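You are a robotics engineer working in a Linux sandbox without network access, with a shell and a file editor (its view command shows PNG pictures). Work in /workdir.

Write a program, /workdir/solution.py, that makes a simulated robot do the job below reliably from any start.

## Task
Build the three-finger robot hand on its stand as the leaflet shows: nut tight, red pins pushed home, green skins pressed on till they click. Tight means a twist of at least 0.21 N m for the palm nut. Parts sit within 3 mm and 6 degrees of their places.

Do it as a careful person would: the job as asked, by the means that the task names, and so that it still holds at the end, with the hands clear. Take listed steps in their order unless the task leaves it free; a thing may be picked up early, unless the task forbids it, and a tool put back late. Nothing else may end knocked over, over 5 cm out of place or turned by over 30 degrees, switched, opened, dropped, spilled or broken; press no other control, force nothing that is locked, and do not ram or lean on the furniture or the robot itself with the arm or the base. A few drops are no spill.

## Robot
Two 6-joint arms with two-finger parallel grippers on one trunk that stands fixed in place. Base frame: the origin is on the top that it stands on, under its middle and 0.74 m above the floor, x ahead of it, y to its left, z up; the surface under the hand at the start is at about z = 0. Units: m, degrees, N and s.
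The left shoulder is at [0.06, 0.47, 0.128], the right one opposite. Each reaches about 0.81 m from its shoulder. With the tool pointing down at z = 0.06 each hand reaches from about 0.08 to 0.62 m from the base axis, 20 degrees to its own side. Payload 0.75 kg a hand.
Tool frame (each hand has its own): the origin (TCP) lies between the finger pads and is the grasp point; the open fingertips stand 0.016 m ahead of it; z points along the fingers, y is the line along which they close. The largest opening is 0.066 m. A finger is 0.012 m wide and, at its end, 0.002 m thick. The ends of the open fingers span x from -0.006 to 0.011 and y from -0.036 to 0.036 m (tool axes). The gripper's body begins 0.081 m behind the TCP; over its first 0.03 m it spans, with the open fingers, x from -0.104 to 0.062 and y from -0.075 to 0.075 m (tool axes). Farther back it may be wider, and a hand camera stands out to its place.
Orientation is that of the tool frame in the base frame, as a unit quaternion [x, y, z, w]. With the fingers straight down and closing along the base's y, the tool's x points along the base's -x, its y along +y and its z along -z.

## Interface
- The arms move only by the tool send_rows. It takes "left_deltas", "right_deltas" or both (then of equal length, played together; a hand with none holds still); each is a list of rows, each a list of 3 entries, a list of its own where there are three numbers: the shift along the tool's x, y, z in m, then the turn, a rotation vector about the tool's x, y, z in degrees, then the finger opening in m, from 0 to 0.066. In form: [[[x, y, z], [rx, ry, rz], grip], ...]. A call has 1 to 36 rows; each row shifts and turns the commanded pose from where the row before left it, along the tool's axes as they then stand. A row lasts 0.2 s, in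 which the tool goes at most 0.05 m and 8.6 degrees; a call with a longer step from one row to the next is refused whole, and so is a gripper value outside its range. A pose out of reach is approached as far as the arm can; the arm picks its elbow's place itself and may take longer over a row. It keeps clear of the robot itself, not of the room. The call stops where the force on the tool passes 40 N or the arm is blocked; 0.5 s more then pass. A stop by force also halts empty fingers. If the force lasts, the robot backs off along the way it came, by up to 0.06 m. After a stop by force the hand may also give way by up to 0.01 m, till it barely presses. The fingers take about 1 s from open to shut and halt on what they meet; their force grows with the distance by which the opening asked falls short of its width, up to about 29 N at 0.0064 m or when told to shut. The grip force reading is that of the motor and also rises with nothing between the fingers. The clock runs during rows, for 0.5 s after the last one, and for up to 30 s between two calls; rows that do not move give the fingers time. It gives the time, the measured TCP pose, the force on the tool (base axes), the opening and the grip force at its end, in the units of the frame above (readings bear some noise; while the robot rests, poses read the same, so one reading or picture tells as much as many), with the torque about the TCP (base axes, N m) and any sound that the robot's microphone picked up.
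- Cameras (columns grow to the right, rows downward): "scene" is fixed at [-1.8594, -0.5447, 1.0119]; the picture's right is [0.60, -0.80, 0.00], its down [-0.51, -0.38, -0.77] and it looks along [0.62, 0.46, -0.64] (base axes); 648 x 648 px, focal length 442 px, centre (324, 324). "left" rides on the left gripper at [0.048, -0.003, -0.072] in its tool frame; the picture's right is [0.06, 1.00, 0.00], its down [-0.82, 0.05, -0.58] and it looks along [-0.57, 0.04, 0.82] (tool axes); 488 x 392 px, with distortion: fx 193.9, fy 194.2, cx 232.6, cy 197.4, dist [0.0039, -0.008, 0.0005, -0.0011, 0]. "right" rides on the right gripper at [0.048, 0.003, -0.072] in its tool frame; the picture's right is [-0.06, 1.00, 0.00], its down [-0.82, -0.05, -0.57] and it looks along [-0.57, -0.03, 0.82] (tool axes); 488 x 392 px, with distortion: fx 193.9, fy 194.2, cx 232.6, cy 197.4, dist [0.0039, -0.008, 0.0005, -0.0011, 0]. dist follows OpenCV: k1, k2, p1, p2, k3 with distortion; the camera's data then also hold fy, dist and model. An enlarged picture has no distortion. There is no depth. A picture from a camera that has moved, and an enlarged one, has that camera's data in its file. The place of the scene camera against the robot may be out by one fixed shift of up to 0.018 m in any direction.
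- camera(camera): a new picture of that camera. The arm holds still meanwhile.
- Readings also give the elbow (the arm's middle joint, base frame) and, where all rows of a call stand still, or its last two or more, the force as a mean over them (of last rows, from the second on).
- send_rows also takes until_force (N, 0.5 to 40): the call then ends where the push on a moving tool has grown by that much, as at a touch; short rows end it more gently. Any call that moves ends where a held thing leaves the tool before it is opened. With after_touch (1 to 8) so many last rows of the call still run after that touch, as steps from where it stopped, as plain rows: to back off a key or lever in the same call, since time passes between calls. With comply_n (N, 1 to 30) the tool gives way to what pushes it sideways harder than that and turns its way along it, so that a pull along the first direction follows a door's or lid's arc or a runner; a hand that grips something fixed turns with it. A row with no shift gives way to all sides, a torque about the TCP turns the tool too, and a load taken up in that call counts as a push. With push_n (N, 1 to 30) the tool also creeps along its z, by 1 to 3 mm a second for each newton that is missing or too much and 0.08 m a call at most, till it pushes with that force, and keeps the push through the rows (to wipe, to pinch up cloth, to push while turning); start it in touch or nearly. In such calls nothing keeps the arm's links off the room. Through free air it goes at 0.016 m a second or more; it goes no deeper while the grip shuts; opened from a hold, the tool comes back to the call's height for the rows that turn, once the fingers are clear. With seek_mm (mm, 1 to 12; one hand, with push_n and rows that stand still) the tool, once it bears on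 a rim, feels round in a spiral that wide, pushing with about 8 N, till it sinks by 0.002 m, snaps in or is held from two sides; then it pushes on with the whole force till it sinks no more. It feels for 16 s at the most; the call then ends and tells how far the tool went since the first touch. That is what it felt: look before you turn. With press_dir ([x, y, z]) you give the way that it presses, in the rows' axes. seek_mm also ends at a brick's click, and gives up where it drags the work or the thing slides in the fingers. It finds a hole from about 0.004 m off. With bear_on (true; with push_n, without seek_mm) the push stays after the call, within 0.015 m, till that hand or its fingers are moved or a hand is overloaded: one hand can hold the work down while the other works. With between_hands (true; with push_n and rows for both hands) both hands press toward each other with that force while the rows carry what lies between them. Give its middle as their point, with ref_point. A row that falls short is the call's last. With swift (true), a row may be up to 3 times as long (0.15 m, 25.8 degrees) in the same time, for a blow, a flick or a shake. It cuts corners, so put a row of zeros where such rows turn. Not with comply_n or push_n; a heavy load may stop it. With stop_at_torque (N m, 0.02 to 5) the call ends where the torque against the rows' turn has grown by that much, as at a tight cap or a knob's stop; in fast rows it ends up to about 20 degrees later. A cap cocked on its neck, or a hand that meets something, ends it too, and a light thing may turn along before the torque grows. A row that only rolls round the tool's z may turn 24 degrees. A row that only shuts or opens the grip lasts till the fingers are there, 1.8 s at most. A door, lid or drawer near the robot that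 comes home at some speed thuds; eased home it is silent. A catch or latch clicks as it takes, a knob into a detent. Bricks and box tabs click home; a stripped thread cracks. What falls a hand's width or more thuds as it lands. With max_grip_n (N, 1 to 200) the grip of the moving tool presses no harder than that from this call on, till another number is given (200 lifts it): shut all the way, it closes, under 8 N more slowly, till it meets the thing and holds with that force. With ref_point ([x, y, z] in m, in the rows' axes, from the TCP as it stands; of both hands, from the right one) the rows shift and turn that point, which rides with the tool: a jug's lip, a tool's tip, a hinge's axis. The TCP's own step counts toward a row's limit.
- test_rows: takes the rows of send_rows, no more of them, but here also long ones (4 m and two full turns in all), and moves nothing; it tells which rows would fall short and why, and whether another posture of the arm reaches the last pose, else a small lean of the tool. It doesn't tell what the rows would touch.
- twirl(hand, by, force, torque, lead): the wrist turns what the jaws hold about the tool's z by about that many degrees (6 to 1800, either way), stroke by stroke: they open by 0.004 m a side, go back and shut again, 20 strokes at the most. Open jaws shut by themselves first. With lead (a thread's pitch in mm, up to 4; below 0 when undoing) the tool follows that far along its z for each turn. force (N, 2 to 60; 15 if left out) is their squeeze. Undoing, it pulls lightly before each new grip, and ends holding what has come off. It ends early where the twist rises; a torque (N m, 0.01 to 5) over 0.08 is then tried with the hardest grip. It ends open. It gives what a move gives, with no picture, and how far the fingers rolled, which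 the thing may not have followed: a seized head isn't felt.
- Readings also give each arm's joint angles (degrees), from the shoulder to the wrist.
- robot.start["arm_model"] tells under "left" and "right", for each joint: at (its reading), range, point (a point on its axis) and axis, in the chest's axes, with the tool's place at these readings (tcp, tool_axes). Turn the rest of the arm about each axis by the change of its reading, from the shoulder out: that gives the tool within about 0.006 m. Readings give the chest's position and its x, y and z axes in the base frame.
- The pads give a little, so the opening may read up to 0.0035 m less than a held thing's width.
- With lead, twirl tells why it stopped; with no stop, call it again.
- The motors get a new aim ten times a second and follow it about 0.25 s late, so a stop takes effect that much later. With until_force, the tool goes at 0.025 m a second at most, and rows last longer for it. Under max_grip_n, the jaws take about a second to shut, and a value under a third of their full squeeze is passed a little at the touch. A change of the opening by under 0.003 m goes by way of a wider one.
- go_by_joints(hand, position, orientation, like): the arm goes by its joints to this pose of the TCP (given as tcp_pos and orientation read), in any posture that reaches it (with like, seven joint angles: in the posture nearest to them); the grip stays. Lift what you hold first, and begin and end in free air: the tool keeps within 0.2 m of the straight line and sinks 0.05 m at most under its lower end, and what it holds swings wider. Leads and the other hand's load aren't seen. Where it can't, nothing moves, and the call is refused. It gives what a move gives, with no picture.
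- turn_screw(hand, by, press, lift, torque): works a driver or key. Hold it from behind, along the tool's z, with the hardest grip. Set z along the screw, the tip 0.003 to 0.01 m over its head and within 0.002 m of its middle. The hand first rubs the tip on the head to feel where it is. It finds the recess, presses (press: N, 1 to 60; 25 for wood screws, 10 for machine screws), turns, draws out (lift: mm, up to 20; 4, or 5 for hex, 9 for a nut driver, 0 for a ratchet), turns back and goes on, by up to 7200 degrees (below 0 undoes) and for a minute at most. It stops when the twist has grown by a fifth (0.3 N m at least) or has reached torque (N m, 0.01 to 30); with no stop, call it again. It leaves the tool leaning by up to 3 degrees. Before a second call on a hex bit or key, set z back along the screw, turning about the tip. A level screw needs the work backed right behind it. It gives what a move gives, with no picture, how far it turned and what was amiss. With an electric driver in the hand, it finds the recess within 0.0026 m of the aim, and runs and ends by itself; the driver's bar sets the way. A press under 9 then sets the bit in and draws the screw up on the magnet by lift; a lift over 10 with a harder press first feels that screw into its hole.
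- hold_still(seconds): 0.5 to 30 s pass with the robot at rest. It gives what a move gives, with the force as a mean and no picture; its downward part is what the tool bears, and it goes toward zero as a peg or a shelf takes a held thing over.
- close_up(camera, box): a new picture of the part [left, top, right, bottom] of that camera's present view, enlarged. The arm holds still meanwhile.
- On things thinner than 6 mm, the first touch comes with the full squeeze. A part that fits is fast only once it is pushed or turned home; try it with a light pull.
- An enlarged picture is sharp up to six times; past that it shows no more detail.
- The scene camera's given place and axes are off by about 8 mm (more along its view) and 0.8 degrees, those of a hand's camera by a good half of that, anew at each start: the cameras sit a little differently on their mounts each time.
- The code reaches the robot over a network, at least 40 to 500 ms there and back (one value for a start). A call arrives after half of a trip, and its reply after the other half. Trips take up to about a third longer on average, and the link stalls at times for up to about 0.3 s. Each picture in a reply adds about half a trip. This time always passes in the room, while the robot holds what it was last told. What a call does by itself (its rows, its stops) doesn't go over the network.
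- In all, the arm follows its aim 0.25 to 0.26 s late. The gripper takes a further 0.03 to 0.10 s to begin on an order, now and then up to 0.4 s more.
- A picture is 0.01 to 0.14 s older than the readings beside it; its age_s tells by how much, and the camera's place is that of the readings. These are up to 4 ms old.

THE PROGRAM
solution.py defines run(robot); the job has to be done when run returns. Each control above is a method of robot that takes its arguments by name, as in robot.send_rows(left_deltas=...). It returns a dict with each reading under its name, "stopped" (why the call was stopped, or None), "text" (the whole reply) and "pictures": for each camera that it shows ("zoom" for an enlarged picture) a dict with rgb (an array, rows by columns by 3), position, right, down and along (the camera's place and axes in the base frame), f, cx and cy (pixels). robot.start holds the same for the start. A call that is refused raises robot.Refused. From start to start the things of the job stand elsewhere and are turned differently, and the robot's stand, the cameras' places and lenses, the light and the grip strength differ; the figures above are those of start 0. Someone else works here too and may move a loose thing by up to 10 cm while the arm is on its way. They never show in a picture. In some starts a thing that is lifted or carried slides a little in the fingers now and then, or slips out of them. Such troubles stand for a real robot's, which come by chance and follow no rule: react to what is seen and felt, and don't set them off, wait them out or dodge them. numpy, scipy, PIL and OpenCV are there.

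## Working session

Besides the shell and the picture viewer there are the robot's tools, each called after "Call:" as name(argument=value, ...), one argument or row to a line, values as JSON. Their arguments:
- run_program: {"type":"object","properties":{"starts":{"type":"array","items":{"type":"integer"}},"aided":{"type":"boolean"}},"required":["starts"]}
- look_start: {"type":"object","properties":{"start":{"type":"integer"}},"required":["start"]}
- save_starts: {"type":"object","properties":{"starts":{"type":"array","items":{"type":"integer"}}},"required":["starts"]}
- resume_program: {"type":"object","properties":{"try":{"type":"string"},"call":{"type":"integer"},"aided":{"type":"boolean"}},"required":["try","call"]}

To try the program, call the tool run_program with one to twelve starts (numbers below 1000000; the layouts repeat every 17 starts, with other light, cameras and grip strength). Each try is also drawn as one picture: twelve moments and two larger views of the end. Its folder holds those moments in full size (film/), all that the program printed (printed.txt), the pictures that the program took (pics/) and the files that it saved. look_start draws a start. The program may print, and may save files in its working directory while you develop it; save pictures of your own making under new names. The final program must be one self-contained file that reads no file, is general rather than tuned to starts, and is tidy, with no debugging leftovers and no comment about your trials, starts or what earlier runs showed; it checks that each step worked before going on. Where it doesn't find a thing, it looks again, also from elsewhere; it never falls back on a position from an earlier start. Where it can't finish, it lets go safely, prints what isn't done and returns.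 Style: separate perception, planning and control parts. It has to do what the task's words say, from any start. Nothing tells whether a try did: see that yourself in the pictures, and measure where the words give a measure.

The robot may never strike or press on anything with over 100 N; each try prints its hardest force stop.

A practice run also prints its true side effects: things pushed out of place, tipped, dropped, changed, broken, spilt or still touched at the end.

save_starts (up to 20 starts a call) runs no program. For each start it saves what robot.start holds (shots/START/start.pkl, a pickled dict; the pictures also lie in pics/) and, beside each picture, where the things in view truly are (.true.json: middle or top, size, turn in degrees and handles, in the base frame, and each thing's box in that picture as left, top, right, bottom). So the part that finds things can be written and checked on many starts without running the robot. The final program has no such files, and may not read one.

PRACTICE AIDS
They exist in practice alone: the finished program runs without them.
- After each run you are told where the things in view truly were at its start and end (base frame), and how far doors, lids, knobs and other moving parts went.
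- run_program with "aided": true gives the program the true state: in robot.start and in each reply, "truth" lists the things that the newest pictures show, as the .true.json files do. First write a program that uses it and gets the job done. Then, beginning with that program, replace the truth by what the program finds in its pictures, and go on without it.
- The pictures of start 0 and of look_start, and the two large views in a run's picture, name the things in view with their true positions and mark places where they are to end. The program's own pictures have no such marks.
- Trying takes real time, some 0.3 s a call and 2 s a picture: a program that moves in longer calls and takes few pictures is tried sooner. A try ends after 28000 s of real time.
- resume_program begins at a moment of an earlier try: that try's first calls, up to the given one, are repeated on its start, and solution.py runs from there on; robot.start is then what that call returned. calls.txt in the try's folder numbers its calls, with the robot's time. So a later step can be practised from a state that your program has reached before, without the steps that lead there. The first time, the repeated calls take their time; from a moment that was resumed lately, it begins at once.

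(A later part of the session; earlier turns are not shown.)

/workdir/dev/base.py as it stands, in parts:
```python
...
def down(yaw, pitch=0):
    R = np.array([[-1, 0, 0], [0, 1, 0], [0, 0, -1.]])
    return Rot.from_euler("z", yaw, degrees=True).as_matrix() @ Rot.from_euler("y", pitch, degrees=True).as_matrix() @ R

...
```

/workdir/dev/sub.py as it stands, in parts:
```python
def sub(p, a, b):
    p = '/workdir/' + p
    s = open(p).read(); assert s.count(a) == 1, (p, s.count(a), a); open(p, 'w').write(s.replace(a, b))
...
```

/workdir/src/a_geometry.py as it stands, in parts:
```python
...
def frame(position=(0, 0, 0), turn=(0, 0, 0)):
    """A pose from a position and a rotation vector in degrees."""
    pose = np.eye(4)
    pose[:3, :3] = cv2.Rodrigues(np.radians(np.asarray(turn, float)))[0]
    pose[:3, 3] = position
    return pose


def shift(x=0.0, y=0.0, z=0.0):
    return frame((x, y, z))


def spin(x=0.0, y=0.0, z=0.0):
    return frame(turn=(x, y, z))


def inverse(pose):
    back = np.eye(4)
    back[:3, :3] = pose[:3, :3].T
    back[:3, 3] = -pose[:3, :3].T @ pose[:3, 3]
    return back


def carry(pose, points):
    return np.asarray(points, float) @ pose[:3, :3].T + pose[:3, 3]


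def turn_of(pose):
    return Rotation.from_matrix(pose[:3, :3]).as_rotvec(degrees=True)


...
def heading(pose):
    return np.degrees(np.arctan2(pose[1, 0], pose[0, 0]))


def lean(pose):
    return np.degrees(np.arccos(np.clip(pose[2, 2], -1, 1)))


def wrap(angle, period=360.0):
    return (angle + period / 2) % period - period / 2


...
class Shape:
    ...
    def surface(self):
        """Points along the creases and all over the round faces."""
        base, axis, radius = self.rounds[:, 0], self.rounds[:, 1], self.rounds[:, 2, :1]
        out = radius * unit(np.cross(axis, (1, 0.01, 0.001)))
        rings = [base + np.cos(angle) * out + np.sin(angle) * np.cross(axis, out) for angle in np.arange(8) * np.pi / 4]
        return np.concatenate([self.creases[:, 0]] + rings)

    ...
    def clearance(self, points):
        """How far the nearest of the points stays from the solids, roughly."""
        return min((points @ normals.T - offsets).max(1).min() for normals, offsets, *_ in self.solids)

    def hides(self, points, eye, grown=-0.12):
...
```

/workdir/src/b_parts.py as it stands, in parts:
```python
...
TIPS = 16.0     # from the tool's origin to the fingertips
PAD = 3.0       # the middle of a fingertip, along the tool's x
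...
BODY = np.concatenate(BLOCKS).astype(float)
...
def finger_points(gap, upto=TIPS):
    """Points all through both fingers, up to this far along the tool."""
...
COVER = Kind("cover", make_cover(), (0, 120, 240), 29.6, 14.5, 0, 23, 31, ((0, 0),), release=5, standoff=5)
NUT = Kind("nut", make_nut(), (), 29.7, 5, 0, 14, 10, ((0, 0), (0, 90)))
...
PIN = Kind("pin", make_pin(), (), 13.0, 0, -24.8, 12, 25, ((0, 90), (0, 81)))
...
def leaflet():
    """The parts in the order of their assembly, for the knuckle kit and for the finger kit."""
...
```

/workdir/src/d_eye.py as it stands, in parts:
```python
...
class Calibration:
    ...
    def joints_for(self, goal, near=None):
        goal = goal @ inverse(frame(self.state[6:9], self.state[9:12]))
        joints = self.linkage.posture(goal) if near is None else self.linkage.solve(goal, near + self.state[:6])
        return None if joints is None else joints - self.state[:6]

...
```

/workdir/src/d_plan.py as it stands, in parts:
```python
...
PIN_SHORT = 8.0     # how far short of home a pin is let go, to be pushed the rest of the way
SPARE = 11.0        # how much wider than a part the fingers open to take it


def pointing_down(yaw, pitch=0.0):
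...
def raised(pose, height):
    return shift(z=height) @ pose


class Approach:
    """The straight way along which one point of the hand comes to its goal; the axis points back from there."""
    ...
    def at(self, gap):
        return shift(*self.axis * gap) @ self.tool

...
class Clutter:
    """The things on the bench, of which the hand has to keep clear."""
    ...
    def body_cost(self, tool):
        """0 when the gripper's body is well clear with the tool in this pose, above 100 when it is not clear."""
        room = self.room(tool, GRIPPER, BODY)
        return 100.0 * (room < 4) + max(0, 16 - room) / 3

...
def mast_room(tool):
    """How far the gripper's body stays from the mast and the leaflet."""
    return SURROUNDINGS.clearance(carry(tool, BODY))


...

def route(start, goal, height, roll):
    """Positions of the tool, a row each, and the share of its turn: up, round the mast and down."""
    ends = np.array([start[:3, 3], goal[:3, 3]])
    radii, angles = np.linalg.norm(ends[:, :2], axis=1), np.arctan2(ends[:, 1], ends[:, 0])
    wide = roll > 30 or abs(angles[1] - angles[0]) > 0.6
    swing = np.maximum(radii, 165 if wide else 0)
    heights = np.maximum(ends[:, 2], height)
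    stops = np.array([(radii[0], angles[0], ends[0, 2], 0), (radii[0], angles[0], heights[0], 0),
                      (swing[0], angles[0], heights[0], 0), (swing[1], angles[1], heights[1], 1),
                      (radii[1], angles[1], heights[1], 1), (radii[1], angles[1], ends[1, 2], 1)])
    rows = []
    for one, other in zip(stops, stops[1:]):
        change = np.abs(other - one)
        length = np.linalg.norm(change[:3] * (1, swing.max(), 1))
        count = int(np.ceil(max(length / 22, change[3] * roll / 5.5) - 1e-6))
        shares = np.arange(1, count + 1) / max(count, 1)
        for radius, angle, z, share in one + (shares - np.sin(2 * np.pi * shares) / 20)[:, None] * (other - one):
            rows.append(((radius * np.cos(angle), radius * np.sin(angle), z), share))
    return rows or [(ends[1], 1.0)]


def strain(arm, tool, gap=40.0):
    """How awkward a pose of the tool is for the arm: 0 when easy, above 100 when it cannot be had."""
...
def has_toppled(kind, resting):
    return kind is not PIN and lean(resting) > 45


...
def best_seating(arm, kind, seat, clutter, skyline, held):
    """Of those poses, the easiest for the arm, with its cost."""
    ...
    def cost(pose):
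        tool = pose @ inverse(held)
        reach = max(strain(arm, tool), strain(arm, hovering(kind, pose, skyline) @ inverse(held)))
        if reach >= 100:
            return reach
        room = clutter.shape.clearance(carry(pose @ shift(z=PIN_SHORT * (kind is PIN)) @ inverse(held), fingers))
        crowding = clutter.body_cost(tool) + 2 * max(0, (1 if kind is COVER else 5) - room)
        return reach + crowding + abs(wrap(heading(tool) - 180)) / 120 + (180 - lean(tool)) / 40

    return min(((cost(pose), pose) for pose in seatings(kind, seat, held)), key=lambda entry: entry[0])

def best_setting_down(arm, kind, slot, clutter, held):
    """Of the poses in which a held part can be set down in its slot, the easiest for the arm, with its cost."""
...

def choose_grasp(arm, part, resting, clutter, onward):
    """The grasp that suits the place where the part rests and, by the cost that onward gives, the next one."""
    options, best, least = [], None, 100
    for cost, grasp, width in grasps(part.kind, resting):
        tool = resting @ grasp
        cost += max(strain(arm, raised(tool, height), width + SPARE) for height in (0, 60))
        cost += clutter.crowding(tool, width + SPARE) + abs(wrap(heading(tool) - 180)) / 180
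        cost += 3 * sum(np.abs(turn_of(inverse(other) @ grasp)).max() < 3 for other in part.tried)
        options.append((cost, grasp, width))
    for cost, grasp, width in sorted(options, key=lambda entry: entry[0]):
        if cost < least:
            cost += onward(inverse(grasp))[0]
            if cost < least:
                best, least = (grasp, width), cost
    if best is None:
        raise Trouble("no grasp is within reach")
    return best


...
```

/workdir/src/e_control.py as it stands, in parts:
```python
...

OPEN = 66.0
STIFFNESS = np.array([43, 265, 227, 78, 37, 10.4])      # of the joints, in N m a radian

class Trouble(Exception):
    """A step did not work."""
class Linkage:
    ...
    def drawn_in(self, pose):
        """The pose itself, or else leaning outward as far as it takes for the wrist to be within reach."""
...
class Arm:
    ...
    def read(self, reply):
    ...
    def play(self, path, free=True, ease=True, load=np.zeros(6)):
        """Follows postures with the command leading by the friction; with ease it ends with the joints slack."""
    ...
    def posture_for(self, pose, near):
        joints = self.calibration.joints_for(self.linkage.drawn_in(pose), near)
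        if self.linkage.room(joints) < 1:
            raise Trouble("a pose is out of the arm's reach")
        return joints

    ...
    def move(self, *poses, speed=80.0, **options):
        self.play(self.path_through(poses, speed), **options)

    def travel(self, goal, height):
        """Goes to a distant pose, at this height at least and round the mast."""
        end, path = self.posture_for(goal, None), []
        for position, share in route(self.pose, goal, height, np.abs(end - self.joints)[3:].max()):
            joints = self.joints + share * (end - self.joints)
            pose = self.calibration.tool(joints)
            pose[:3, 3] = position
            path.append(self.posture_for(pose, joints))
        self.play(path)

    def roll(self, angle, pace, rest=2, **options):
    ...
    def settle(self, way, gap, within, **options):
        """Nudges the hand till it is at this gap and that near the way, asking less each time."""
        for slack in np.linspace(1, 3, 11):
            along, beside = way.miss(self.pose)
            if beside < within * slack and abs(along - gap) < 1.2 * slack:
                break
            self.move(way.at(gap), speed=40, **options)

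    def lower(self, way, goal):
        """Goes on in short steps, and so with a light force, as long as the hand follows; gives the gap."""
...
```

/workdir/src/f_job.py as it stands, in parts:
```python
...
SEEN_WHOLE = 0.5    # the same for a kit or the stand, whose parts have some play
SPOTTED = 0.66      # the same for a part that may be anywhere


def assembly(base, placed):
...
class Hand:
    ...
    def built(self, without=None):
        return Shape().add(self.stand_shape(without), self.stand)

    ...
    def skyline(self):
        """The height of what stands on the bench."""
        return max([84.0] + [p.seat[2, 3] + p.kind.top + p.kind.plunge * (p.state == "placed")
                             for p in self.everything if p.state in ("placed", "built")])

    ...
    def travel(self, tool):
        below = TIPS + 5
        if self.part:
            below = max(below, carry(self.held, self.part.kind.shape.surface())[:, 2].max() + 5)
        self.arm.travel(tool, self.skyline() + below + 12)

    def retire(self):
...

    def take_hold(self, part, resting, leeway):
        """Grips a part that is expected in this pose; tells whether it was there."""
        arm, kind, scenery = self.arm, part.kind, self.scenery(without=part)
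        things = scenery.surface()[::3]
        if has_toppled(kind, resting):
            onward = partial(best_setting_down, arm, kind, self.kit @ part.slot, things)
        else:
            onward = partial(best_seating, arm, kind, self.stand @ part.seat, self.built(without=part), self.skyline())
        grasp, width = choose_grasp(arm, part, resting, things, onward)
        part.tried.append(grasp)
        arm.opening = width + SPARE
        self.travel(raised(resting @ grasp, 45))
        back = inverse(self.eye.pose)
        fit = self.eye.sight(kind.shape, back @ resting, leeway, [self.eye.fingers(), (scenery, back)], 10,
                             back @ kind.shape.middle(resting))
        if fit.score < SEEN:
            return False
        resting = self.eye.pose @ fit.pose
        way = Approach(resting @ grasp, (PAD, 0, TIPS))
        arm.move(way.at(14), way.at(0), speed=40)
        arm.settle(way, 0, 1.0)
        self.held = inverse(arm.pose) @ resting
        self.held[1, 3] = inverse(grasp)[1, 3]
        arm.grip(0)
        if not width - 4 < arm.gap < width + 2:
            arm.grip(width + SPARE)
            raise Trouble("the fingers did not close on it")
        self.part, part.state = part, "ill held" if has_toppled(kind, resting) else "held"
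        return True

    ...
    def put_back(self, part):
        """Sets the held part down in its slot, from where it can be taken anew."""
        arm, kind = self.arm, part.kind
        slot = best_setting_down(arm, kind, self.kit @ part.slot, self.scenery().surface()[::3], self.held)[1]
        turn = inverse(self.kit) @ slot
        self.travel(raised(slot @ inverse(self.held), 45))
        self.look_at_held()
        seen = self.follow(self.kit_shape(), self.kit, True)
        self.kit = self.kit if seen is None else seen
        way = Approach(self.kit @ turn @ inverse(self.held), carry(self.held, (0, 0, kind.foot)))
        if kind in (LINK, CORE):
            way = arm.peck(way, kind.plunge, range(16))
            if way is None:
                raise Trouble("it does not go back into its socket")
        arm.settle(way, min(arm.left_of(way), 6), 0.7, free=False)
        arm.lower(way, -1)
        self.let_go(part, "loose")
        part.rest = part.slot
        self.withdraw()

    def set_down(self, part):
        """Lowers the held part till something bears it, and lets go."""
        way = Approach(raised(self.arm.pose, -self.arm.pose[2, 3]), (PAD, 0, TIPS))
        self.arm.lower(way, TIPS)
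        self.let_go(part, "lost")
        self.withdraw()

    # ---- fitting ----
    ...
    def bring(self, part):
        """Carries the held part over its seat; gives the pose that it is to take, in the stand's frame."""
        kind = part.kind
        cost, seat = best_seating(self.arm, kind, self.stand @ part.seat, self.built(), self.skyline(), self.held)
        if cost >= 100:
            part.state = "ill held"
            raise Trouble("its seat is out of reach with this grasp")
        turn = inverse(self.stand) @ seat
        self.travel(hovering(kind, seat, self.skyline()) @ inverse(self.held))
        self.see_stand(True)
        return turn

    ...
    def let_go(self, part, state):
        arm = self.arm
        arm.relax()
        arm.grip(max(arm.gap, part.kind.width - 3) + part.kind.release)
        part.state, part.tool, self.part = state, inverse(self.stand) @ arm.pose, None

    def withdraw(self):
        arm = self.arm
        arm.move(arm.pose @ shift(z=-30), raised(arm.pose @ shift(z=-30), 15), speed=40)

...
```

```bash
cd /workdir && cat dev/devtools.py dev/exp_drop.py dev/plantest.py dev/lib.py dev/lg.sh dev/sub.py dev/v.py
```

```text
# ---- dev only ----
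import pickle, time
np.set_printoptions(precision=2, suppress=True, linewidth=200)
def log(*a):
    with open("log.txt", "a") as f: print(*a, file=f)
_n = [0]
def snapshot(pic, items, blockers=(), name=""):
    im = cv2.resize(pic.rgb, None, fx=1.5, fy=1.5, interpolation=cv2.INTER_CUBIC)
    for shape, pose in items:
        pts, px, nr = edges_in(pic, pose, *visible_edges(shape, pose, blockers))
        if not len(pts): continue
        d, t = pic.crossings(px, nr, 2)
        ok = ((np.abs(d) < 1) & (t > 0.25)).any(1)
        for (u, v), o in zip((px + 0.5) * 1.5 - 0.5, ok):
            cv2.circle(im, (int(round(u * 16)), int(round(v * 16))), 12, (0, 255, 0) if o else (255, 0, 255), -1, cv2.LINE_AA, 4)
    im = np.ascontiguousarray(im[::-1, ::-1, ::-1])
    _n[0] += 1
    cv2.putText(im, "%d %s" % (_n[0], name), (4, 18), 0, 0.6, (0, 255, 255), 2)
    cv2.imwrite("v%03d.jpg" % _n[0], im)
    return _n[0]
_take, _sight, _search, _send = Eye.take, Eye.sight, Eye.search, Arm.send_steps
def take(self, *a, **k):
    self.last = _take(self, *a, **k); _taken.append(self.last); del _taken[:-8]; return self.last
_taken = []
def sight(self, shape, pose, leeway, blockers=(), reach=12.0, about=None, guesses=(), lowest=-np.inf):
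    self.last = None
    k = dict(reach=reach, about=about, guesses=guesses, lowest=lowest)
    fit = _sight(self, shape, pose, leeway, blockers, **k)
    if self.last is not None:
        n = snapshot(self.last, [(shape, fit.pose)], blockers, "%.2f" % fit.score)
        pickle.dump((self.last.rgb, self.last.f, self.last.centre, vars(shape), pose, leeway, [(vars(b), p) for b, p in blockers], k, fit.pose, self.pose), open("s%03d.pkl" % n, "wb"))
        log("  sight v%03d x%.1f score %.2f n %d" % (n, self.last.f / 194, fit.score, fit.count), "off", offset_of(inverse(pose) @ fit.pose))
    return fit
def search(self, shape, poses, reach, blockers=(), **k):
    t = time.process_time()
    fit = _search(self, shape, poses, reach, blockers, **k)
    n = snapshot(self.last, [(shape, fit.pose)], blockers, "search %.2f" % fit.score)
    pickle.dump((self.last.rgb, self.last.f, self.last.centre, vars(shape), poses, reach, [(vars(b), p) for b, p in blockers], k, fit.pose, self.pose), open("s%03d.pkl" % n, "wb"))
    log("  search v%03d score %.2f n %d" % (n, fit.score, fit.count), offset_of(self.pose @ fit.pose), "%.1fs" % (time.process_time() - t))
    return fit
_spot, _overview = Eye.spot, Eye.overview
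def overview(self, *a):
    self.wide = _overview(self, *a); return self.wide
def spot(self, shape, poses, reach, blockers):
    t = time.process_time(); _taken.clear()
    fit = _spot(self, shape, poses, reach, blockers)
    n = snapshot(self.wide, [(shape, fit.pose)], blockers, "spot %.2f" % fit.score)
    pickle.dump((self.wide.rgb, self.wide.f, self.wide.centre, vars(shape), poses, reach, [(vars(b), p) for b, p in blockers], {"close": [(q.rgb, q.f, q.centre) for q in _taken[1:]]}, fit.pose, self.pose), open("s%03d.pkl" % n, "wb"))
    snapshot(max(_taken[1:], key=lambda q: -np.abs(q.project(shape.middle(fit.pose)[:3, 3]) - q.size / 2).max()), [(shape, fit.pose)], blockers, "spot close")
    log("SPOT v%03d score %.2f n %d" % (n, fit.score, fit.count), shape.middle(self.pose @ fit.pose)[:3, 3], "lean %.0f" % lean(self.pose @ fit.pose), "looks %d %.1fs" % (len(_taken) - 1, time.process_time() - t))
    return fit
Eye.spot, Eye.overview = spot, overview
def send(self, commands, command, **k):
    went = _send(self, commands, command, **k)
    r = self.reply
    extra = [l for l in r["text"].split("\n") if not l.startswith(("left", "right", "chest", "clock", "truth"))]
    log("    t%.0f %s rows %d at" % (r["clock"], self.side[0], len(commands)), self.pose[:3, 3], "lead", self.command - self.joints - self.friction.sag(self.joints), "F", self.force, "gap %.1f" % self.gap, "tw %.2f" % self.twist, k or "", r["stopped"] or "", " ".join(extra)[:300])
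    return went
Eye.take, Eye.sight, Eye.search, Arm.send_steps = take, sight, search, send

import io, base64, zlib
class Counted:
    def __init__(self, robot, n=0):
        self._r, self.n, self.start, self.Refused = robot, n, robot.start, robot.Refused
        self.seen_truth = {}
    def __getattr__(self, name):
        f = getattr(self._r, name)
        def g(**k):
            r = f(**k); self.n += 1
            snd = {k2: v for k2, v in r.items() if not k2.startswith(("left", "right", "chest")) and k2 not in ("clock", "text", "pictures", "truth", "stopped")}
            if name == "close_up" and r.get("truth"):
                with open("truth.txt", "a") as f2:
                    for e in r["truth"]: print(self.n, "t%.0f" % r.get("clock", -1), "v%03d" % (_n[0] + 1), e["name"], np.array(e["centre"]) * 1000, e.get("yaw"), e.get("tilt"), file=f2)
            if snd and name != "close_up": log("  EXTRA", self.n, str(snd)[:300])
            if name not in ("send_rows", "close_up", "camera"):
                extra = [l for l in r["text"].split("\n") if not l.startswith(("left", "right", "chest", "clock", "truth"))]
                log("  CALL", self.n, name, k, r.get("stopped"), " | ".join(extra)[:600])
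            return r
        return g
KINDS = {k.name: k for k in (KNUCKLE, COVER, NUT, LINK, PIN, CORE, SKIN)}
def checkpoint(robot, obj, parts, name):
    class P(pickle.Pickler):
        def persistent_id(self, o):
            if o is robot: return ("robot",)
            if isinstance(o, type) and globals().get(o.__name__) is o and o is not Rotation: return ("class", o.__name__)
            if isinstance(o, Kind): return ("kind", o.name)
            if isinstance(o, Part): return ("part", [p is o for p in parts].index(True), {k: v for k, v in vars(o).items() if k not in ("kind", "seat", "slot", "onto") and not (k == "rest" and v is o.slot)})
            if isinstance(o, Picture): return ("lens", o.f, o.centre, o.size)
            if isinstance(o, dict) and "pictures" in o: return ("reply",)
    b = io.BytesIO(); P(b).dump(obj)
    open("ck_%s_%d.bin" % (name, robot.n), "wb").write(zlib.compress(b.getvalue()))
    log("CHECKPOINT", name, robot.n)
def restore(robot, blob, parts):
    class U(pickle.Unpickler):
        def persistent_load(self, i):
            if i[0] == "robot": return robot
            if i[0] == "class": return globals()[i[1]]
            if i[0] == "kind": return KINDS[i[1]]
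            if i[0] == "part": vars(parts[i[1]]).update(i[2]); return parts[i[1]]
            if i[0] == "reply": return robot.start
            p = Picture.__new__(Picture); p.f, p.centre, p.size = i[1:]; return p
    return U(io.BytesIO(zlib.decompress(base64.b64decode(blob)))).load()
def truth_of(robot, name=None):
    r = robot.camera(camera="scene")
    return [(t["name"], t["centre"], t["yaw"], t["tilt"], t["foot_top_z"]) for t in r.get("truth", []) if name is None or name in t["name"]]
RESUME = None


def _wrap(cls, name, after=None, before=None):
    f = getattr(cls, name)
    def g(self, *a, **k):
        if before: before(self, *a)
        try:
            r = f(self, *a, **k)
        except Trouble as t:
            log("TROUBLE in", name, t); raise
        if after: after(self, r, *a)
        return r
    setattr(cls, name, g)
def _begin(h, p, *a): log("PART", p.kind.name, h.everything.index(p), p.state, "t%.0f" % h.arm.reply["clock"], "call", h.arm.robot.n)
for _m in ("fetch", "fit", "finish", "look_for", "put_back"): _wrap(Hand, _m, before=_begin)
_wrap(Hand, "take_hold", lambda h, r, *a: log("HOLD", r, offset_of(h.held) if r else "", "gap %.1f" % h.arm.gap, h.arm.reply[h.arm.side + "_grasp_force"], "lean %.0f" % (180 - lean(h.arm.pose)), "base %.0f" % base_room(h.arm, h.arm.pose, 35), h.arm.joints))
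def _mis(arm, way):
    m = carry(arm.pose, way.point) - carry(way.tool, way.point)
    return "gap %.1f beside %s" % (m @ way.axis, m - (m @ way.axis) * way.axis)
_wrap(Hand, "aim", lambda h, way, p, turn: log("AIMED", _mis(h.arm, way), "lean %.0f" % (180 - lean(h.arm.pose)), "room %.1f" % h.built().clearance(carry(way.at(PIN_SHORT * (p.kind is PIN)), finger_points(h.arm.gap, 4))), "strain %.1f" % strain(h.arm, h.arm.pose), "stand", h.stand[:2, 3], "%.1f" % heading(h.stand), "scale", h.arm.friction.scale))
_wrap(Arm, "lower", lambda a, r, way, g: log("LOWER to %.0f" % g, _mis(a, way)))
_wrap(Arm, "peck", lambda a, r, way, *x: log("ENTER" if r else "MISS", _mis(a, way)))
_wrap(Hand, "play_of", lambda h, r, parts: log("PLAY", (carry(r, parts[0].seat[:3, 3] * (len(parts) == 1)) - parts[0].seat[:3, 3] * (len(parts) == 1))[:2], "%.2f" % heading(r)) if parts else None)
_wrap(Arm, "settle", lambda a, r, way, g, w: log("  settled at %.1f" % g, _mis(a, way)))
_wrap(Hand, "press", lambda h, r, p, way: log("PRESS", _mis(h.arm, way), h.arm.heard))
_wrap(Hand, "inspect", lambda h, r, p: log("INSPECT", None if r is None else offset_of(r)))
_wrap(Hand, "regrip_nut", lambda h, r, *a: log("REGRIP", "%.2f" % r, "gap %.1f" % h.arm.gap))
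_wrap(Hand, "tighten", lambda h, r: log("TWIST %.3f" % r))
_wrap(Calibration, "learn", lambda c, r, *a: log("  learn %.0f" % c.surprise, c.state[:12]) if c.surprise > 20 else None)
_install, _run, _hands = install, run, []
def install(hand, part):
    if hand not in _hands: _hands.append(hand)
    if part.state == "built": return
    _install(hand, part)
    checkpoint(hand.arm.robot, _hands, hand.everything, "%02d" % hand.everything.index(part))
def resume(robot):
    palm, digits = leaflet()
    parts = palm + digits
    hands = restore(robot, RESUME[1], parts)
    for k, (side, board, share) in enumerate((("left", make_knuckle_kit(), palm), ("right", make_finger_kit(), digits))):
        if k + 1 < len(hands): continue
        if k < len(hands):
            hand = hands[k]; hand.board, hand.parts, hand.everything = board, share, parts
            hand.eye.mount_score = 1
        else:
            hand = Hand(robot, side, board, share, parts); hand.find_kit(); hand.find_stand(stand)
        _hands[:] = hands[:k]
        try:
            for part in share: install(hand, part)
        finally:
            leave(hand)
        stand = hand.stand
def final_truth(robot):
    seen = dict(robot.seen_truth)
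    for e in robot.camera(camera="scene").get("truth", []):
        log("END", e["name"], np.array(e["centre"]) * 1000, e.get("yaw"), e.get("tilt"))
def run(robot):
    import traceback
    robot = Counted(robot, RESUME[0] if RESUME else 0)
    try:
        (main if "main" in globals() else resume if RESUME else _run)(robot)
    except Exception as e:
        log(traceback.format_exc())
        print("EXC", repr(e)[:150])
    final_truth(robot)

def drop(hand, part, rng):
    arm = hand.arm
    if not hand.take_hold(part, hand.kit @ part.rest, IN_SLOT if part.rest is part.slot else (LEVEL, ASKEW)):
        part.state = "lost"; return
    h = rng.uniform(28, 55)
    arm.move(raised(arm.pose, h), speed=40, free=False)
    tilt = 0 if rng.random() < 0.3 or part.kind is COVER else rng.uniform(12, 30)
    a = rng.uniform(0, 6.28)
    try:
        arm.move(arm.pose @ spin(tilt * np.cos(a), tilt * np.sin(a)))
    except Trouble: pass
    arm.grip(arm.gap + 14)
    try: arm.move(raised(arm.pose, 25))
    except Trouble: pass
    log("DROP", part.kind.name, "h %.0f tilt %.0f" % (h, tilt))
    hand.check_hold()
    for e in arm.robot.camera(camera="scene").get("truth", []):
        if part.kind.name in e["name"] and "kit" not in e["name"]: log("  TRUE", e["name"], np.array(e["centre"]) * 1000, e.get("yaw"), e.get("tilt"))

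def main(robot):
    rng = np.random.default_rng(int(robot.start["pictures"]["left"]["rgb"].sum()))
    palm, digits = leaflet(); parts = palm + digits
    for side, board, share, picks in (("left", make_knuckle_kit(), palm, [rng.integers(3), 4, 3]),
                                      ("right", make_finger_kit(), digits, [9 + rng.integers(3), 6 + rng.integers(3), 3 + rng.integers(3), rng.integers(3)])):
        hand = Hand(robot, side, board, share, parts)
        hand.find_kit(); hand.find_stand(shift(175, -35))
        for i in picks:
            part = share[i]; t0 = hand.arm.reply["clock"]
            steps = {"lost": hand.look_for, "loose": hand.fetch, "ill held": hand.put_back}
            troubles = []
            try:
                drop(hand, part, rng)
            except Trouble as t:
                troubles.append("drop:" + str(t)[:40])
                if hand.part: hand.check_hold()
            while part.state != "held" and len(troubles) < 5:
                try: steps[part.state](part)
                except Trouble as t:
                    troubles.append(str(t)[:40])
                    if "nowhere" in str(t): troubles += [""] * 2
                    if hand.part: hand.check_hold()
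            ok = part.state == "held"
            try:
                if hand.part: hand.put_back(part)
            except Trouble as t:
                troubles.append("back:" + str(t)[:40])
                if hand.part:
                    try: hand.set_down(part)
                    except Trouble: pass
            log("RESULT", part.kind.name, "OK" if ok else "FAIL", "%.0fs" % (hand.arm.reply["clock"] - t0), troubles)
        leave(hand)
import sys, json, time; sys.path.insert(0,'/workdir/dev')
from lib import *
class R: pass
def layout(n):
    r=R(); r.start=pickle.load(open('/workdir/shots/%d/start.pkl'%n,'rb'))
    th=[]
    for c in ('scene','left','right'): th+=json.load(open('/workdir/shots/%d/pics/000_%s.true.json'%(n,c)))['things']
    g=lambda name:[t for t in th if t['name']==name]
    P=lambda t:shift(t['centre'][0]*1000,t['centre'][1]*1000)@spin(z=t['yaw'])
    st=P(g('palm stand')[0])@spin(z=90)
    A=P(g('palm cover')[0])@shift(38,-38.2)
    if g('finger kit board'): Bk=P(g('finger kit board')[0])
    else:
        ls=sorted(g('finger link'),key=lambda t:t['centre'][1]); Bk=P(ls[-1])@shift(62,-80)
    return r,st,A,Bk
if __name__=='__main__':
  for n in map(int,sys.argv[1:]):
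    r,st,A,Bk=layout(n)
    palm,digits=leaflet(); parts=palm+digits
    out=[]; t0=time.time()
    for side,kit,share in (('left',A,palm),('right',Bk,digits)):
        h=Hand.__new__(Hand); h.arm=Arm(r,side); h.everything=parts; h.stand=st; h.kit=kit; h.parts=share; h.board=make_knuckle_kit() if side=='left' else make_finger_kit()
        for p in share:
            try:
                things=h.scenery(without=p).corners()[::3]; onward=partial(best_seating,h.arm,p.kind,st@p.seat,h.built(),h.skyline())
                g,w=choose_grasp(h.arm,p,kit@p.slot,things,onward)
                tool=kit@p.slot@g
                c,seat=onward(inverse(g)); cr=crowding(tool,w+SPARE,things)
                s=strain(h.arm,tool,w+SPARE)
                out.append('%s%d/%d%s'%(p.kind.name[:2],s,c,'(%d,%d)'%(180-lean(tool),base_room(h.arm,tool,w+SPARE)) if s>1 else '(%d)'%(180-lean(tool)) if lean(tool)<179 else '')+('C%d'%cr if cr>0.5 else '')+('Y60' if p.kind is COVER and abs(wrap(heading(g)-180,120))>10 else ''))
            except Trouble: out.append(p.kind.name+' NONE')
            p.state='built'
    print(n,Bk[:2,3].round(),' '.join(out),'%.0fs'%(time.time()-t0),flush=True)
import glob, os, pickle, sys
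import numpy as np, cv2
np.set_printoptions(precision=2, suppress=True, linewidth=200)
_src = ''.join(open(f).read() for f in sorted(glob.glob('/workdir/src/*.py')))
exec(compile(_src, 'src', 'exec'), globals())

def cam_pose(p):
    T = np.eye(4)
    T[:3, :3] = Rotation.from_matrix(np.array([p['right'], p['down'], p['along']]).T).as_matrix()
    T[:3, 3] = np.array(p['position']) * 1000
    return T

def overlay(pic, items, scale=2, blockers=(), gain=1.0, crop=None):
    im = np.clip(255 * (pic.rgb / 255.) ** (1 / gain), 0, 255).astype(np.uint8)
    im = cv2.resize(im, None, fx=scale, fy=scale, interpolation=cv2.INTER_CUBIC)
    for k, (shape, pose) in enumerate(items):
        others = [it for j, it in enumerate(items) if j != k] + list(blockers)
        pts, px, nr = edges_in(pic, pose, *visible_edges(shape, pose, others))
        if not len(pts): continue
        d, t = pic.crossings(px, nr, 2)
        ok = ((np.abs(d) < 1) & (t > 0.25)).any(1)
        for (u, v), o in zip((px + 0.5) * scale - 0.5, ok):
            cv2.circle(im, (int(round(u * 16)), int(round(v * 16))), 14, (0, 255, 0) if o else (255, 0, 255), -1, cv2.LINE_AA, 4)
    if crop is not None:
        im = im[int(crop[1]*scale):int(crop[3]*scale), int(crop[0]*scale):int(crop[2]*scale)]
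    return im[::-1, ::-1]

def sheet(ims, cols=2, out='/tmp/m.png', labels=None):
    h = max(i.shape[0] for i in ims); w = max(i.shape[1] for i in ims)
    rows = (len(ims) + cols - 1) // cols
    M = np.zeros((h * rows, w * cols, 3), np.uint8)
    for k, i in enumerate(ims):
        y, x = (k // cols) * h, (k % cols) * w
        M[y:y + i.shape[0], x:x + i.shape[1]] = i
        cv2.putText(M, str(labels[k] if labels else k), (x + 3, y + 14), 0, 0.5, (255, 255, 0), 1)
    cv2.imwrite(out, M[..., ::-1])

def tool_pose(r, h):
    T = np.eye(4); T[:3, :3] = Rotation.from_quat(r[h + '_orientation']).as_matrix(); T[:3, 3] = np.array(r[h + '_tcp_pos']) * 1000
    return T

def load_sight(path):
    rgb, f, centre, shape, pose, leeway, blockers, k, fitted, cam = pickle.load(open(path, 'rb'))
    def mk(v):
        s = Shape(); s.__dict__.update(v); return s
    pic = Picture(dict(rgb=rgb, f=f, cx=centre[0] + 0.5, cy=centre[1] + 0.5))
    return pic, mk(shape), pose, leeway, [(mk(b), p) for b, p in blockers], k, fitted, cam
#!/bin/bash
# lg.sh RUN_start 'from regex' nlines [all]
f=$(ls -d /workdir/runs/$1)/log.txt
if [ -n "$4" ]; then c="cat"; else c="grep -v ^....t[0-9]"; fi
$c $f | awk -v r="$2" '$0 ~ r {on=1} on' | sed 's/  */ /g; s/\[ /[/g' | cut -c1-${W:-170} | head -$3
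def sub(p, a, b):
    p = '/workdir/' + p
    s = open(p).read(); assert s.count(a) == 1, (p, s.count(a), a); open(p, 'w').write(s.replace(a, b))
A, B, C, D, P, E, F = ['src/' + n + '.py' for n in 'a_geometry b_parts c_vision d_eye d_plan e_control f_job'.split()]
#!/usr/bin/env python3
# v.py RUNPREFIX cols scale n1 n2 ... : montage of debug views -> /tmp/m.png
import sys, glob, cv2, numpy as np
d = sorted(glob.glob('/workdir/runs/' + sys.argv[1] + '*'))[0]; cols = int(sys.argv[2]); sc = float(sys.argv[3])
ns = []
for a in sys.argv[4:]:
    ns += list(range(int(a.split('-')[0]), int(a.split('-')[-1]) + 1))
ims = [cv2.imread('%s/v%03d.jpg' % (d, n)) for n in ns]
ims = [cv2.resize(i, None, fx=sc, fy=sc, interpolation=cv2.INTER_AREA) for i in ims if i is not None]
h = max(i.shape[0] for i in ims); w = max(i.shape[1] for i in ims)
M = np.zeros((h * ((len(ims) + cols - 1) // cols), w * cols, 3), np.uint8)
for k, i in enumerate(ims): M[k // cols * h:k // cols * h + i.shape[0], k % cols * w:k % cols * w + i.shape[1]] = i
cv2.imwrite('/tmp/m.png', M)
```

```bash
cd /workdir && cat > /tmp/p4.py <<'EOF'
import sys; sys.path.insert(0,'/workdir/dev')
from sub import *
sub(A, '''        """How far the nearest of the points stays from the solids, roughly."""
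        return min((points @ normals.T - offsets).max(1).min() for normals, offsets, *_ in self.solids)
''', '''        """Roughly how far the nearest of the points stays from the solids, up to 30 mm."""
        least = 30.0
        for normals, offsets, centre, radius, _ in self.solids:
            near = points[np.square(points - centre).sum(1) < (radius + max(least, 0)) ** 2]
            least = (near @ normals.T - offsets).max(1).min(initial=least)
        return least
''')
sub(P, '''def route(start, goal, height, roll):
    """Positions of the tool, a row each, and the share of its turn: up, round the mast and down."""
''', '''def route(start, goal, height, berth, roll):
    """Positions of the tool, a row each, and the share of its turn: up, round the mast at this distance, and down."""
''')
sub(P, '''    wide = roll > 30 or abs(angles[1] - angles[0]) > 0.6
    swing = np.maximum(radii, 165 if wide else 0)
    heights = np.maximum(ends[:, 2], height)
''', '''    wide = roll > 30 or abs(angles[1] - angles[0]) > 0.6
    swing, heights = np.maximum(radii, berth if wide else berth - 165), np.maximum(ends[:, 2], height)
''')
sub(P, '''        room = clutter.shape.clearance(carry(pose @ shift(z=PIN_SHORT * (kind is PIN)) @ inverse(held), fingers))
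        crowding = clutter.body_cost(tool) + 2 * max(0, (1 if kind is COVER else 5) - room)
        return reach + crowding + abs(wrap(heading(tool) - 180)) / 120 + (180 - lean(tool)) / 40
''', '''        room = clutter.shape.clearance(carry(pose @ shift(z=PIN_SHORT * (kind is PIN)) @ inverse(held), fingers))
        crowding, tilt = clutter.body_cost(tool) + 2 * max(0, (1 if kind is COVER else 5) - room), 180 - lean(tool)
        leaning = tilt / 40 + max(0, tilt - 30) / 5 + 100 * (kind is NUT and tilt > 8)
        return reach + crowding + leaning + abs(wrap(heading(tool) - 180)) / 120
''')
sub(P, '''def choose_grasp(arm, part, resting, clutter, onward):
    """The grasp that suits the place where the part rests and, by the cost that onward gives, the next one."""
''', '''def best_laying_down(arm, stand, clutter):
    """A pose of the tool, leaning as it does now, over a free part of the bench beside the stand."""
    leaning, side = frame(turn=turn_of(arm.pose)), np.sign(arm.linkage.points[0, 1])
    poses = [shift(stand[0, 3] + x, stand[1, 3] + side * y, 30) @ spin(z=turn) @ leaning
             for x, y in ((90, 120), (100, 170), (60, 130)) for turn in range(0, 360, 30)]
    return min(poses, key=lambda tool: strain(arm, tool) + clutter.crowding(tool, OPEN))


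def choose_grasp(arm, part, resting, clutter, onward):
    """The grasp that suits the place where the part rests and, by the cost that onward gives, the next one."""
''')
sub(P, 'cost += 3 * sum(', 'cost += 6 * sum(')
sub(P, '''            cost += onward(inverse(grasp))[0]
            if cost < least:
                best, least = (grasp, width), cost
''', '''            further, state = onward(inverse(grasp))
            if cost + further < least:
                best, least = (grasp, width, state), cost + further
''')
sub(P, '''SPARE = 11.0        # how much wider than a part the fingers open to take it
''', '''SPARE = 11.0        # how much wider than a part the fingers open to take it
OPEN = 66.0
''')
sub(E, '''OPEN = 66.0
STIFF''', 'STIFF')
sub(E, '''    def travel(self, goal, height):
        """Goes to a distant pose, at this height at least and round the mast."""
        end, path = self.posture_for(goal, None), []
        for position, share in route(self.pose, goal, height, np.abs(end - self.joints)[3:].max()):
            joints = self.joints + share * (end - self.joints)
            pose = self.calibration.tool(joints)
            pose[:3, 3] = position
            path.append(self.posture_for(pose, joints))
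        self.play(path)
''', '''    def path_round(self, goal, height, berth):
        """Postures, a row each, to a distant pose; none if they pass an end stop."""
        end, path = self.posture_for(goal, None), []
        for position, share in route(self.pose, goal, height, berth, np.abs(end - self.joints)[3:].max()):
            joints = self.joints + share * (end - self.joints)
            pose = self.calibration.tool(joints)
            pose[:3, 3] = position
            path.append(self.calibration.joints_for(self.linkage.drawn_in(pose), joints))
        return path if min(map(self.linkage.room, path)) > 1 else []

    def travel(self, goal, height):
        """Goes to a distant pose, at this height at least and clear of the mast and the leaflet."""
        needed = min(6, mast_room(self.pose) - 2, mast_room(goal) - 2)
        for berth, higher in ((165, 0), (210, 0), (250, 0), (165, 80), (230, 80)):
            path = self.path_round(goal, height + higher, berth)
            if path and min(mast_room(self.calibration.tool(joints)) for joints in path) > needed:
                return self.play(path)
        raise Trouble("there is no clear way for the arm")
''')
sub(F, '''        below = TIPS + 5
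        if self.part:
            below = max(below, carry(self.held, self.part.kind.shape.surface())[:, 2].max() + 5)
        self.arm.travel(tool, self.skyline() + below + 12)
''', '''        """Goes to a distant pose, with the hand and what it holds above all that stands on the bench."""
        points = np.concatenate([BODY, finger_points(OPEN)])
        if self.part:
            points = np.concatenate([points, carry(self.held, self.part.kind.shape.surface())])
        lowest = min((points @ up).min() for up in (self.arm.pose[2, :3], tool[2, :3], (0, 0, -1)))
        self.arm.travel(tool, self.skyline() + 17 - lowest)
''')
sub(F, '''    def take_hold(self, part, resting, leeway):
        """Grips a part that is expected in this pose; tells whether it was there."""
        arm, kind, scenery = self.arm, part.kind, self.scenery(without=part)
        things = scenery.surface()[::3]
        if has_toppled(kind, resting):
            onward = partial(best_setting_down, arm, kind, self.kit @ part.slot, things)
        else:
            onward = partial(best_seating, arm, kind, self.stand @ part.seat, self.built(without=part), self.skyline())
        grasp, width = choose_grasp(arm, part, resting, things, onward)
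''', '''    def onward(self, part, clutter, held):
        """The cost of going on with a part that is held so, and whether that is to its seat or first to a new grasp."""
        arm, kind = self.arm, part.kind
        direct = best_seating(arm, kind, self.stand @ part.seat, clutter, self.skyline(), held)[0]
        if direct < DETOUR or part.rest is part.slot:
            return direct, "held"
        detour = DETOUR + min(best_setting_down(arm, kind, self.kit @ part.slot, clutter, held)[0], 40)
        return min((direct, "held"), (detour, "ill held"))

    def take_hold(self, part, resting, leeway):
        """Grips a part that is expected in this pose; tells whether it was there."""
        arm, kind, scenery = self.arm, part.kind, self.scenery(without=part)
        clutter = Clutter(scenery)
        grasp, width, state = choose_grasp(arm, part, resting, clutter, partial(self.onward, part, clutter))
''')
sub(F, '''        arm.move(way.at(14), way.at(0), speed=40)
        arm.settle(way, 0, 1.0)
''', '''        arm.move(way.at(14), speed=40)
        if arm.lower(way, 0) > 3.5:
            arm.move(way.at(30), speed=30, free=False)
            raise Trouble("something is in the fingers' way")
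        arm.settle(way, 0, 1.0)
''')
sub(F, '''        self.part, part.state = part, "ill held" if has_toppled(kind, resting) else "held"
''', '''        self.part, part.state = part, state
''')
sub(F, '''        slot = best_setting_down(arm, kind, self.kit @ part.slot, self.scenery().surface()[::3], self.held)[1]
        turn = inverse(self.kit) @ slot
''', '''        cost, slot = best_setting_down(arm, kind, self.kit @ part.slot, Clutter(self.scenery()), self.held)
        if cost >= 100:
            return self.lay_down(part)
        turn = inverse(self.kit) @ slot
''')
sub(F, '''    def set_down(self, part):
        """Lowers the held part till something bears it, and lets go."""
        way = Approach(raised(self.arm.pose, -self.arm.pose[2, 3]), (PAD, 0, TIPS))
        self.arm.lower(way, TIPS)
        self.let_go(part, "lost")
        self.withdraw()
''', '''    def lay_down(self, part):
        """Lays the held part on a free part of the bench."""
        self.travel(raised(best_laying_down(self.arm, self.stand, Clutter(self.scenery())), 45))
        self.set_down(part)

    def set_down(self, part):
        """Lowers the held part till something bears it, and lets go."""
        arm = self.arm
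        arm.lower(Approach(raised(arm.pose, -carry(arm.pose, (PAD, 0, TIPS))[2]), (PAD, 0, TIPS)), 2)
        part.rest = inverse(self.kit) @ arm.pose @ self.held
        self.let_go(part, "loose")
        self.withdraw()
''')
sub(F, '''best_seating(self.arm, kind, self.stand @ part.seat, self.built(), self.skyline(), self.held)''',
 '''best_seating(self.arm, kind, self.stand @ part.seat, Clutter(self.built()), self.skyline(), self.held)''')
sub(F, '''SPOTTED = 0.66      # the same for a part that may be anywhere
''', '''SPOTTED = 0.66      # the same for a part that may be anywhere
DETOUR = 8.0        # the cost of setting a part down to take it anew
''')
EOF
python3 /tmp/p4.py && python3 - <<'EOF'
import re
s=open('/workdir/dev/plantest.py').read()
a=s.index("                things=h.scenery"); b=s.index("                s=strain(")
s=s[:a]+'''                cl=Clutter(h.scenery(without=p)); onward=partial(h.onward,p,cl)
                g,w,state=choose_grasp(h.arm,p,kit@p.slot,cl,onward)
                tool=kit@p.slot@g
                c,seat=onward(inverse(g)); cr=cl.crowding(tool,w+SPARE)
'''+s[b:]
open('/workdir/dev/plantest.py','w').write(s)
EOF
(timeout 560 python3 dev/plantest.py 0 1 2 3 4 5 6 7 8 > /tmp/pa.txt 2>&1 &) ; timeout 560 python3 dev/plantest.py 9 10 11 12 13 14 15 16 > /tmp/pb.txt 2>&1; sleep 30; cat /tmp/pa.txt /tmp/pb.txt
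```

```text
0 [ 119. -262.] kn0/1(10) kn0/0 kn0/2(20) co0/1(7) nu0/3 li0/0 li0/0 li0/0 pi0/5(14) pi0/0(18) pi0/1(17)C1 co0/0 co0/0 co0/0(10) sk0/0 sk0/0 sk0/0(10) 16s
1 [ 145. -267.] kn0/1(10) kn0/1 kn0/1(20) co0/3 nu0/3 li0/0 li0/0 li0/0 pi0/4(14) pi0/0(18) pi0/1(17)C1 co0/0 co0/0 co1/0(0,8) sk0/0 sk0/0 sk0/0(10) 15s
2 [ 141. -272.] kn0/0(10) kn0/0 kn0/1(20) co0/2 nu0/2 li0/0 li0/0 li0/0 pi0/7(14) pi0/0(18) pi2/1(17,5)C1 co0/0 co0/0 co0/0(10) sk0/1 sk0/0 sk0/0(10) 21s
3 [ 126. -266.] kn0/0 kn0/0 kn0/0(10) co0/0 nu0/0 li0/0 li0/0(10) li0/0 pi0/6(8) pi0/3(14) pi2/1(17,6)C1 co0/0 co0/0(10) co0/0(10) sk0/0 sk0/0(10) sk0/0(10) 31s
4 [ 100. -267.] kn0/1(10) kn0/0 kn0/1(20) co0/1 nu0/1 li0/0 li0/0 li0/0 pi0/8(14) pi0/2(14) pi2/1(21,6)C3 co0/0 co0/0 co0/0(10) sk0/0 sk0/0 sk0/0(10) 19s
5 [ 126. -266.] kn0/0(10) kn0/0 kn0/1(20) co0/2 nu0/1 li0/0 li0/0(10) li0/0 pi0/7(14) pi0/0(18) pi2/1(17,5)C1 co0/0 co0/0 co0/0(10) sk0/1 sk0/0 sk0/0(10) 33s
6 [ 149. -277.] kn0/1 kn0/0 kn0/1(10) co0/0 nu0/0 li0/0 li0/0(10) li0/0 pi0/9(14) pi0/1(14) pi0/1(21)C3 co0/0 co0/1 co0/0(10) sk0/0 sk0/1 sk0/0(19) 25s
7 [ 118. -265.] kn0/1(19) kn0/0 kn0/0(10) co0/2 nu0/1 li0/0 li0/1(10) li0/0 pi0/4(8) pi0/0(18) pi0/1(21)C3 co0/0 co0/0(10) co0/0(10) sk0/0 sk0/0(10) sk0/0(10) 39s
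9 [ 133. -273.] kn0/0(10) kn0/0 kn0/0(10) co0/0 nu0/0 li0/0 li0/2(10) li0/0 pi0/5(8) pi0/0(18) pi1/1(21,8)C3 co0/0 co0/1(10) co0/0(10) sk0/0 sk0/1(10) sk0/0(10) 38s
10 [ 143. -266.] kn0/1(20) kn0/0(10) kn0/3(30) co0/1(14) nu0/4 li0/0 li0/0 li0/0 pi0/4(14) pi0/0(18) pi0/1(17)C1 co0/0 co0/0 co0/0 sk0/0 sk0/0 sk1/0(10,8) 19s
11 [ 125. -265.] kn0/1 kn0/0 kn0/1(20) co0/2 nu0/1 li0/0 li0/0 li0/0 pi0/5(14) pi0/0(18) pi1/1(17,7)C1 co0/0 co0/0 co0/0(10) sk0/0 sk0/0 sk0/0(10) 20s
12 [ 152. -268.] kn0/0(10) kn0/0 kn0/1(20) co0/2 nu0/2 li0/0 li0/0 li0/0 pi0/5(14) pi0/0(18) pi0/1(17)C1 co0/0 co0/0 co0/0 sk0/0 sk0/0 sk0/0(10) 18s
13 [  92. -269.] kn0/0(10) kn0/0 kn0/0(10) co0/0 nu0/0 li0/0 li0/0(10) li0/0 pi0/1(8) pi0/0(18) pi0/1(25)C5 co0/0 co0/0(10) co0/0(10) sk0/0 sk0/0(10) sk0/0(10) 27s
14 [ 123. -275.] kn0/1(10) kn0/0 kn0/1(20) co0/1 nu0/1 li0/0 li0/1 li0/0 pi0/8(14) pi0/1(14) pi0/1(25)C5 co0/0 co0/0 co0/0(19) sk0/0 sk0/0 sk0/0(19) 24s
15 [ 130. -260.] kn0/2(10) kn0/0 kn0/1(10) co0/2 nu0/1 li0/0 li0/1 li0/0 pi0/1(8) pi0/1(14) pi0/1(17)C1 co0/0 co0/0 co1/0(0,8) sk0/0 sk0/0 sk0/0 25s
16 [ 115. -276.] kn0/0(10) kn0/0 kn0/1(20) co0/1 nu0/0 li0/0 li0/0(10) li0/0 pi0/8(14) pi0/0(18) pi2/1(25,6)C5 co0/0 co0/1 co0/0(20) sk0/0(10) sk0/1 sk0/0(20) 46s
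```

```bash
cd /workdir && ls runs/ | grep 027 | head -20; grep -E "^(DROP|  TRUE|SPOT|RESULT)" runs/027_start130/log.txt | cut -c1-150 | head -60
```

```text
027_start130
027_start131
027_start132
027_start133
027_start134
027_start135
027_start136
027_start137
027_start138
027_start139
027_start140
027_start141
DROP knuckle h 42 tilt 28
  TRUE knuckle [ 42. 265.  28.] -94.0 0
  TRUE knuckle [ 30. 223.  28.] -100.0 0
  TRUE knuckle [ 19. 158.  28.] -100.0 0
SPOT v009 score 0.87 n 133 [ 42.59 269.19  27.49] lean 0 looks 2 9.7s
SPOT v015 score 0.77 n 135 [ 49.27 299.57  28.53] lean 0 looks 4 13.1s
RESULT knuckle OK 133s ['it is not in its place']
DROP nut h 42 tilt 19
  TRUE palm nut [127. 141.  17.] -100.0 29
SPOT v024 score 0.58 n 70 [200.86  26.55  17.37] lean 90 looks 4 5.9s
SPOT v026 score 0.55 n 72 [197.36  31.58  21.9 ] lean 94 looks 4 4.7s
SPOT v028 score 0.50 n 106 [170.1   41.74  18.48] lean 76 looks 4 5.4s
SPOT v030 score 0.64 n 92 [128.43 146.45  10.24] lean 13 looks 4 5.1s
SPOT v032 score 0.68 n 95 [128.91 147.06  12.13] lean 10 looks 4 4.8s
RESULT nut OK 131s []
DROP cover h 30 tilt 0
  TRUE palm cover [135. 244.  19.] -99.0 0
SPOT v042 score 0.81 n 589 [135.47 248.47  18.9 ] lean 1 looks 1 4.0s
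RESULT cover OK 81s []
DROP skin h 35 tilt 28
  TRUE fingertip skin [ -23. -326.   10.] -91.0 90
SPOT v055 score 0.97 n 64 [ -24.54 -327.47    9.43] lean 90 looks 3 3.8s
RESULT skin FAIL 52s ['no grasp is within reach', 'no grasp is within reach', 'no grasp is within reach', 'no grasp is within reach', 'no grasp is wit
DROP core h 48 tilt 0
  TRUE sensor core [  95. -203.   26.] -92.0 0
SPOT v061 score 0.54 n 67 [  50.92 -216.85   24.98] lean 3 looks 4 15.9s
SPOT v063 score 0.42 n 125 [ 151.8  -115.76   17.63] lean 98 looks 4 13.7s
SPOT v065 score 0.53 n 78 [  37.12 -264.62   18.07] lean 106 looks 4 14.9s
SPOT v067 score 0.54 n 89 [  51.82 -215.34   22.69] lean 0 looks 4 16.7s
SPOT v069 score 0.48 n 79 [  94.   -217.22   19.21] lean 4 looks 4 13.8s
SPOT v071 score 0.51 n 76 [  37.67 -263.72   19.26] lean 108 looks 4 13.6s
SPOT v073 score 0.53 n 124 [216.08 -70.99   8.95] lean 90 looks 4 14.2s
SPOT v075 score 0.52 n 136 [ 343.33 -179.97    8.83] lean 90 looks 4 11.7s
SPOT v077 score 0.45 n 94 [ 125.12 -126.26   18.74] lean 0 looks 4 13.8s
SPOT v082 score 0.48 n 139 [ 116.03 -122.49   13.94] lean 90 looks 4 15.4s
SPOT v084 score 0.46 n 53 [  50.72 -213.07   20.34] lean 4 looks 4 15.6s
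SPOT v086 score 0.47 n 145 [ 119.02 -119.53   16.55] lean 90 looks 4 15.2s
SPOT v088 score 0.61 n 58 [  91.02 -278.99   22.55] lean 1 looks 4 13.1s
SPOT v090 score 0.44 n 143 [ 117.25 -122.29   15.22] lean 87 looks 4 13.2s
SPOT v092 score 0.53 n 79 [  37.68 -263.75   18.94] lean 108 looks 4 14.2s
SPOT v094 score 0.53 n 125 [214.77 -70.82  10.05] lean 90 looks 4 13.5s
SPOT v096 score 0.48 n 107 [213.39 -72.55  11.43] lean 88 looks 4 13.0s
SPOT v098 score 0.49 n 124 [10.71 30.68  9.64] lean 90 looks 4 12.7s
RESULT core FAIL 414s ['it is nowhere to be seen', '', '', 'it is nowhere to be seen', '', '']
DROP pin h 52 tilt 14
  TRUE hinge pin [ 137. -333.   16.] -84.0 99
SPOT v104 score 0.76 n 128 [ 134.47 -333.74   14.89] lean 99 looks 4 15.5s
RESULT pin OK 121s []
DROP link h 36 tilt 25
  TRUE finger link [ 249. -252.   14.] -160.0 90
  TRUE finger link [ 205. -269.   42.] -92.0 0
  TRUE finger link [ 202. -331.   42.] -92.0 0
SPOT v114 score 0.73 n 250 [ 246.44 -254.51   14.52] lean 89 looks 4 15.7s
RESULT link FAIL 594s ['it does not go back into its socket', 'it does not go back into its socket', 'it does not go back into its socket', 'it does n
```

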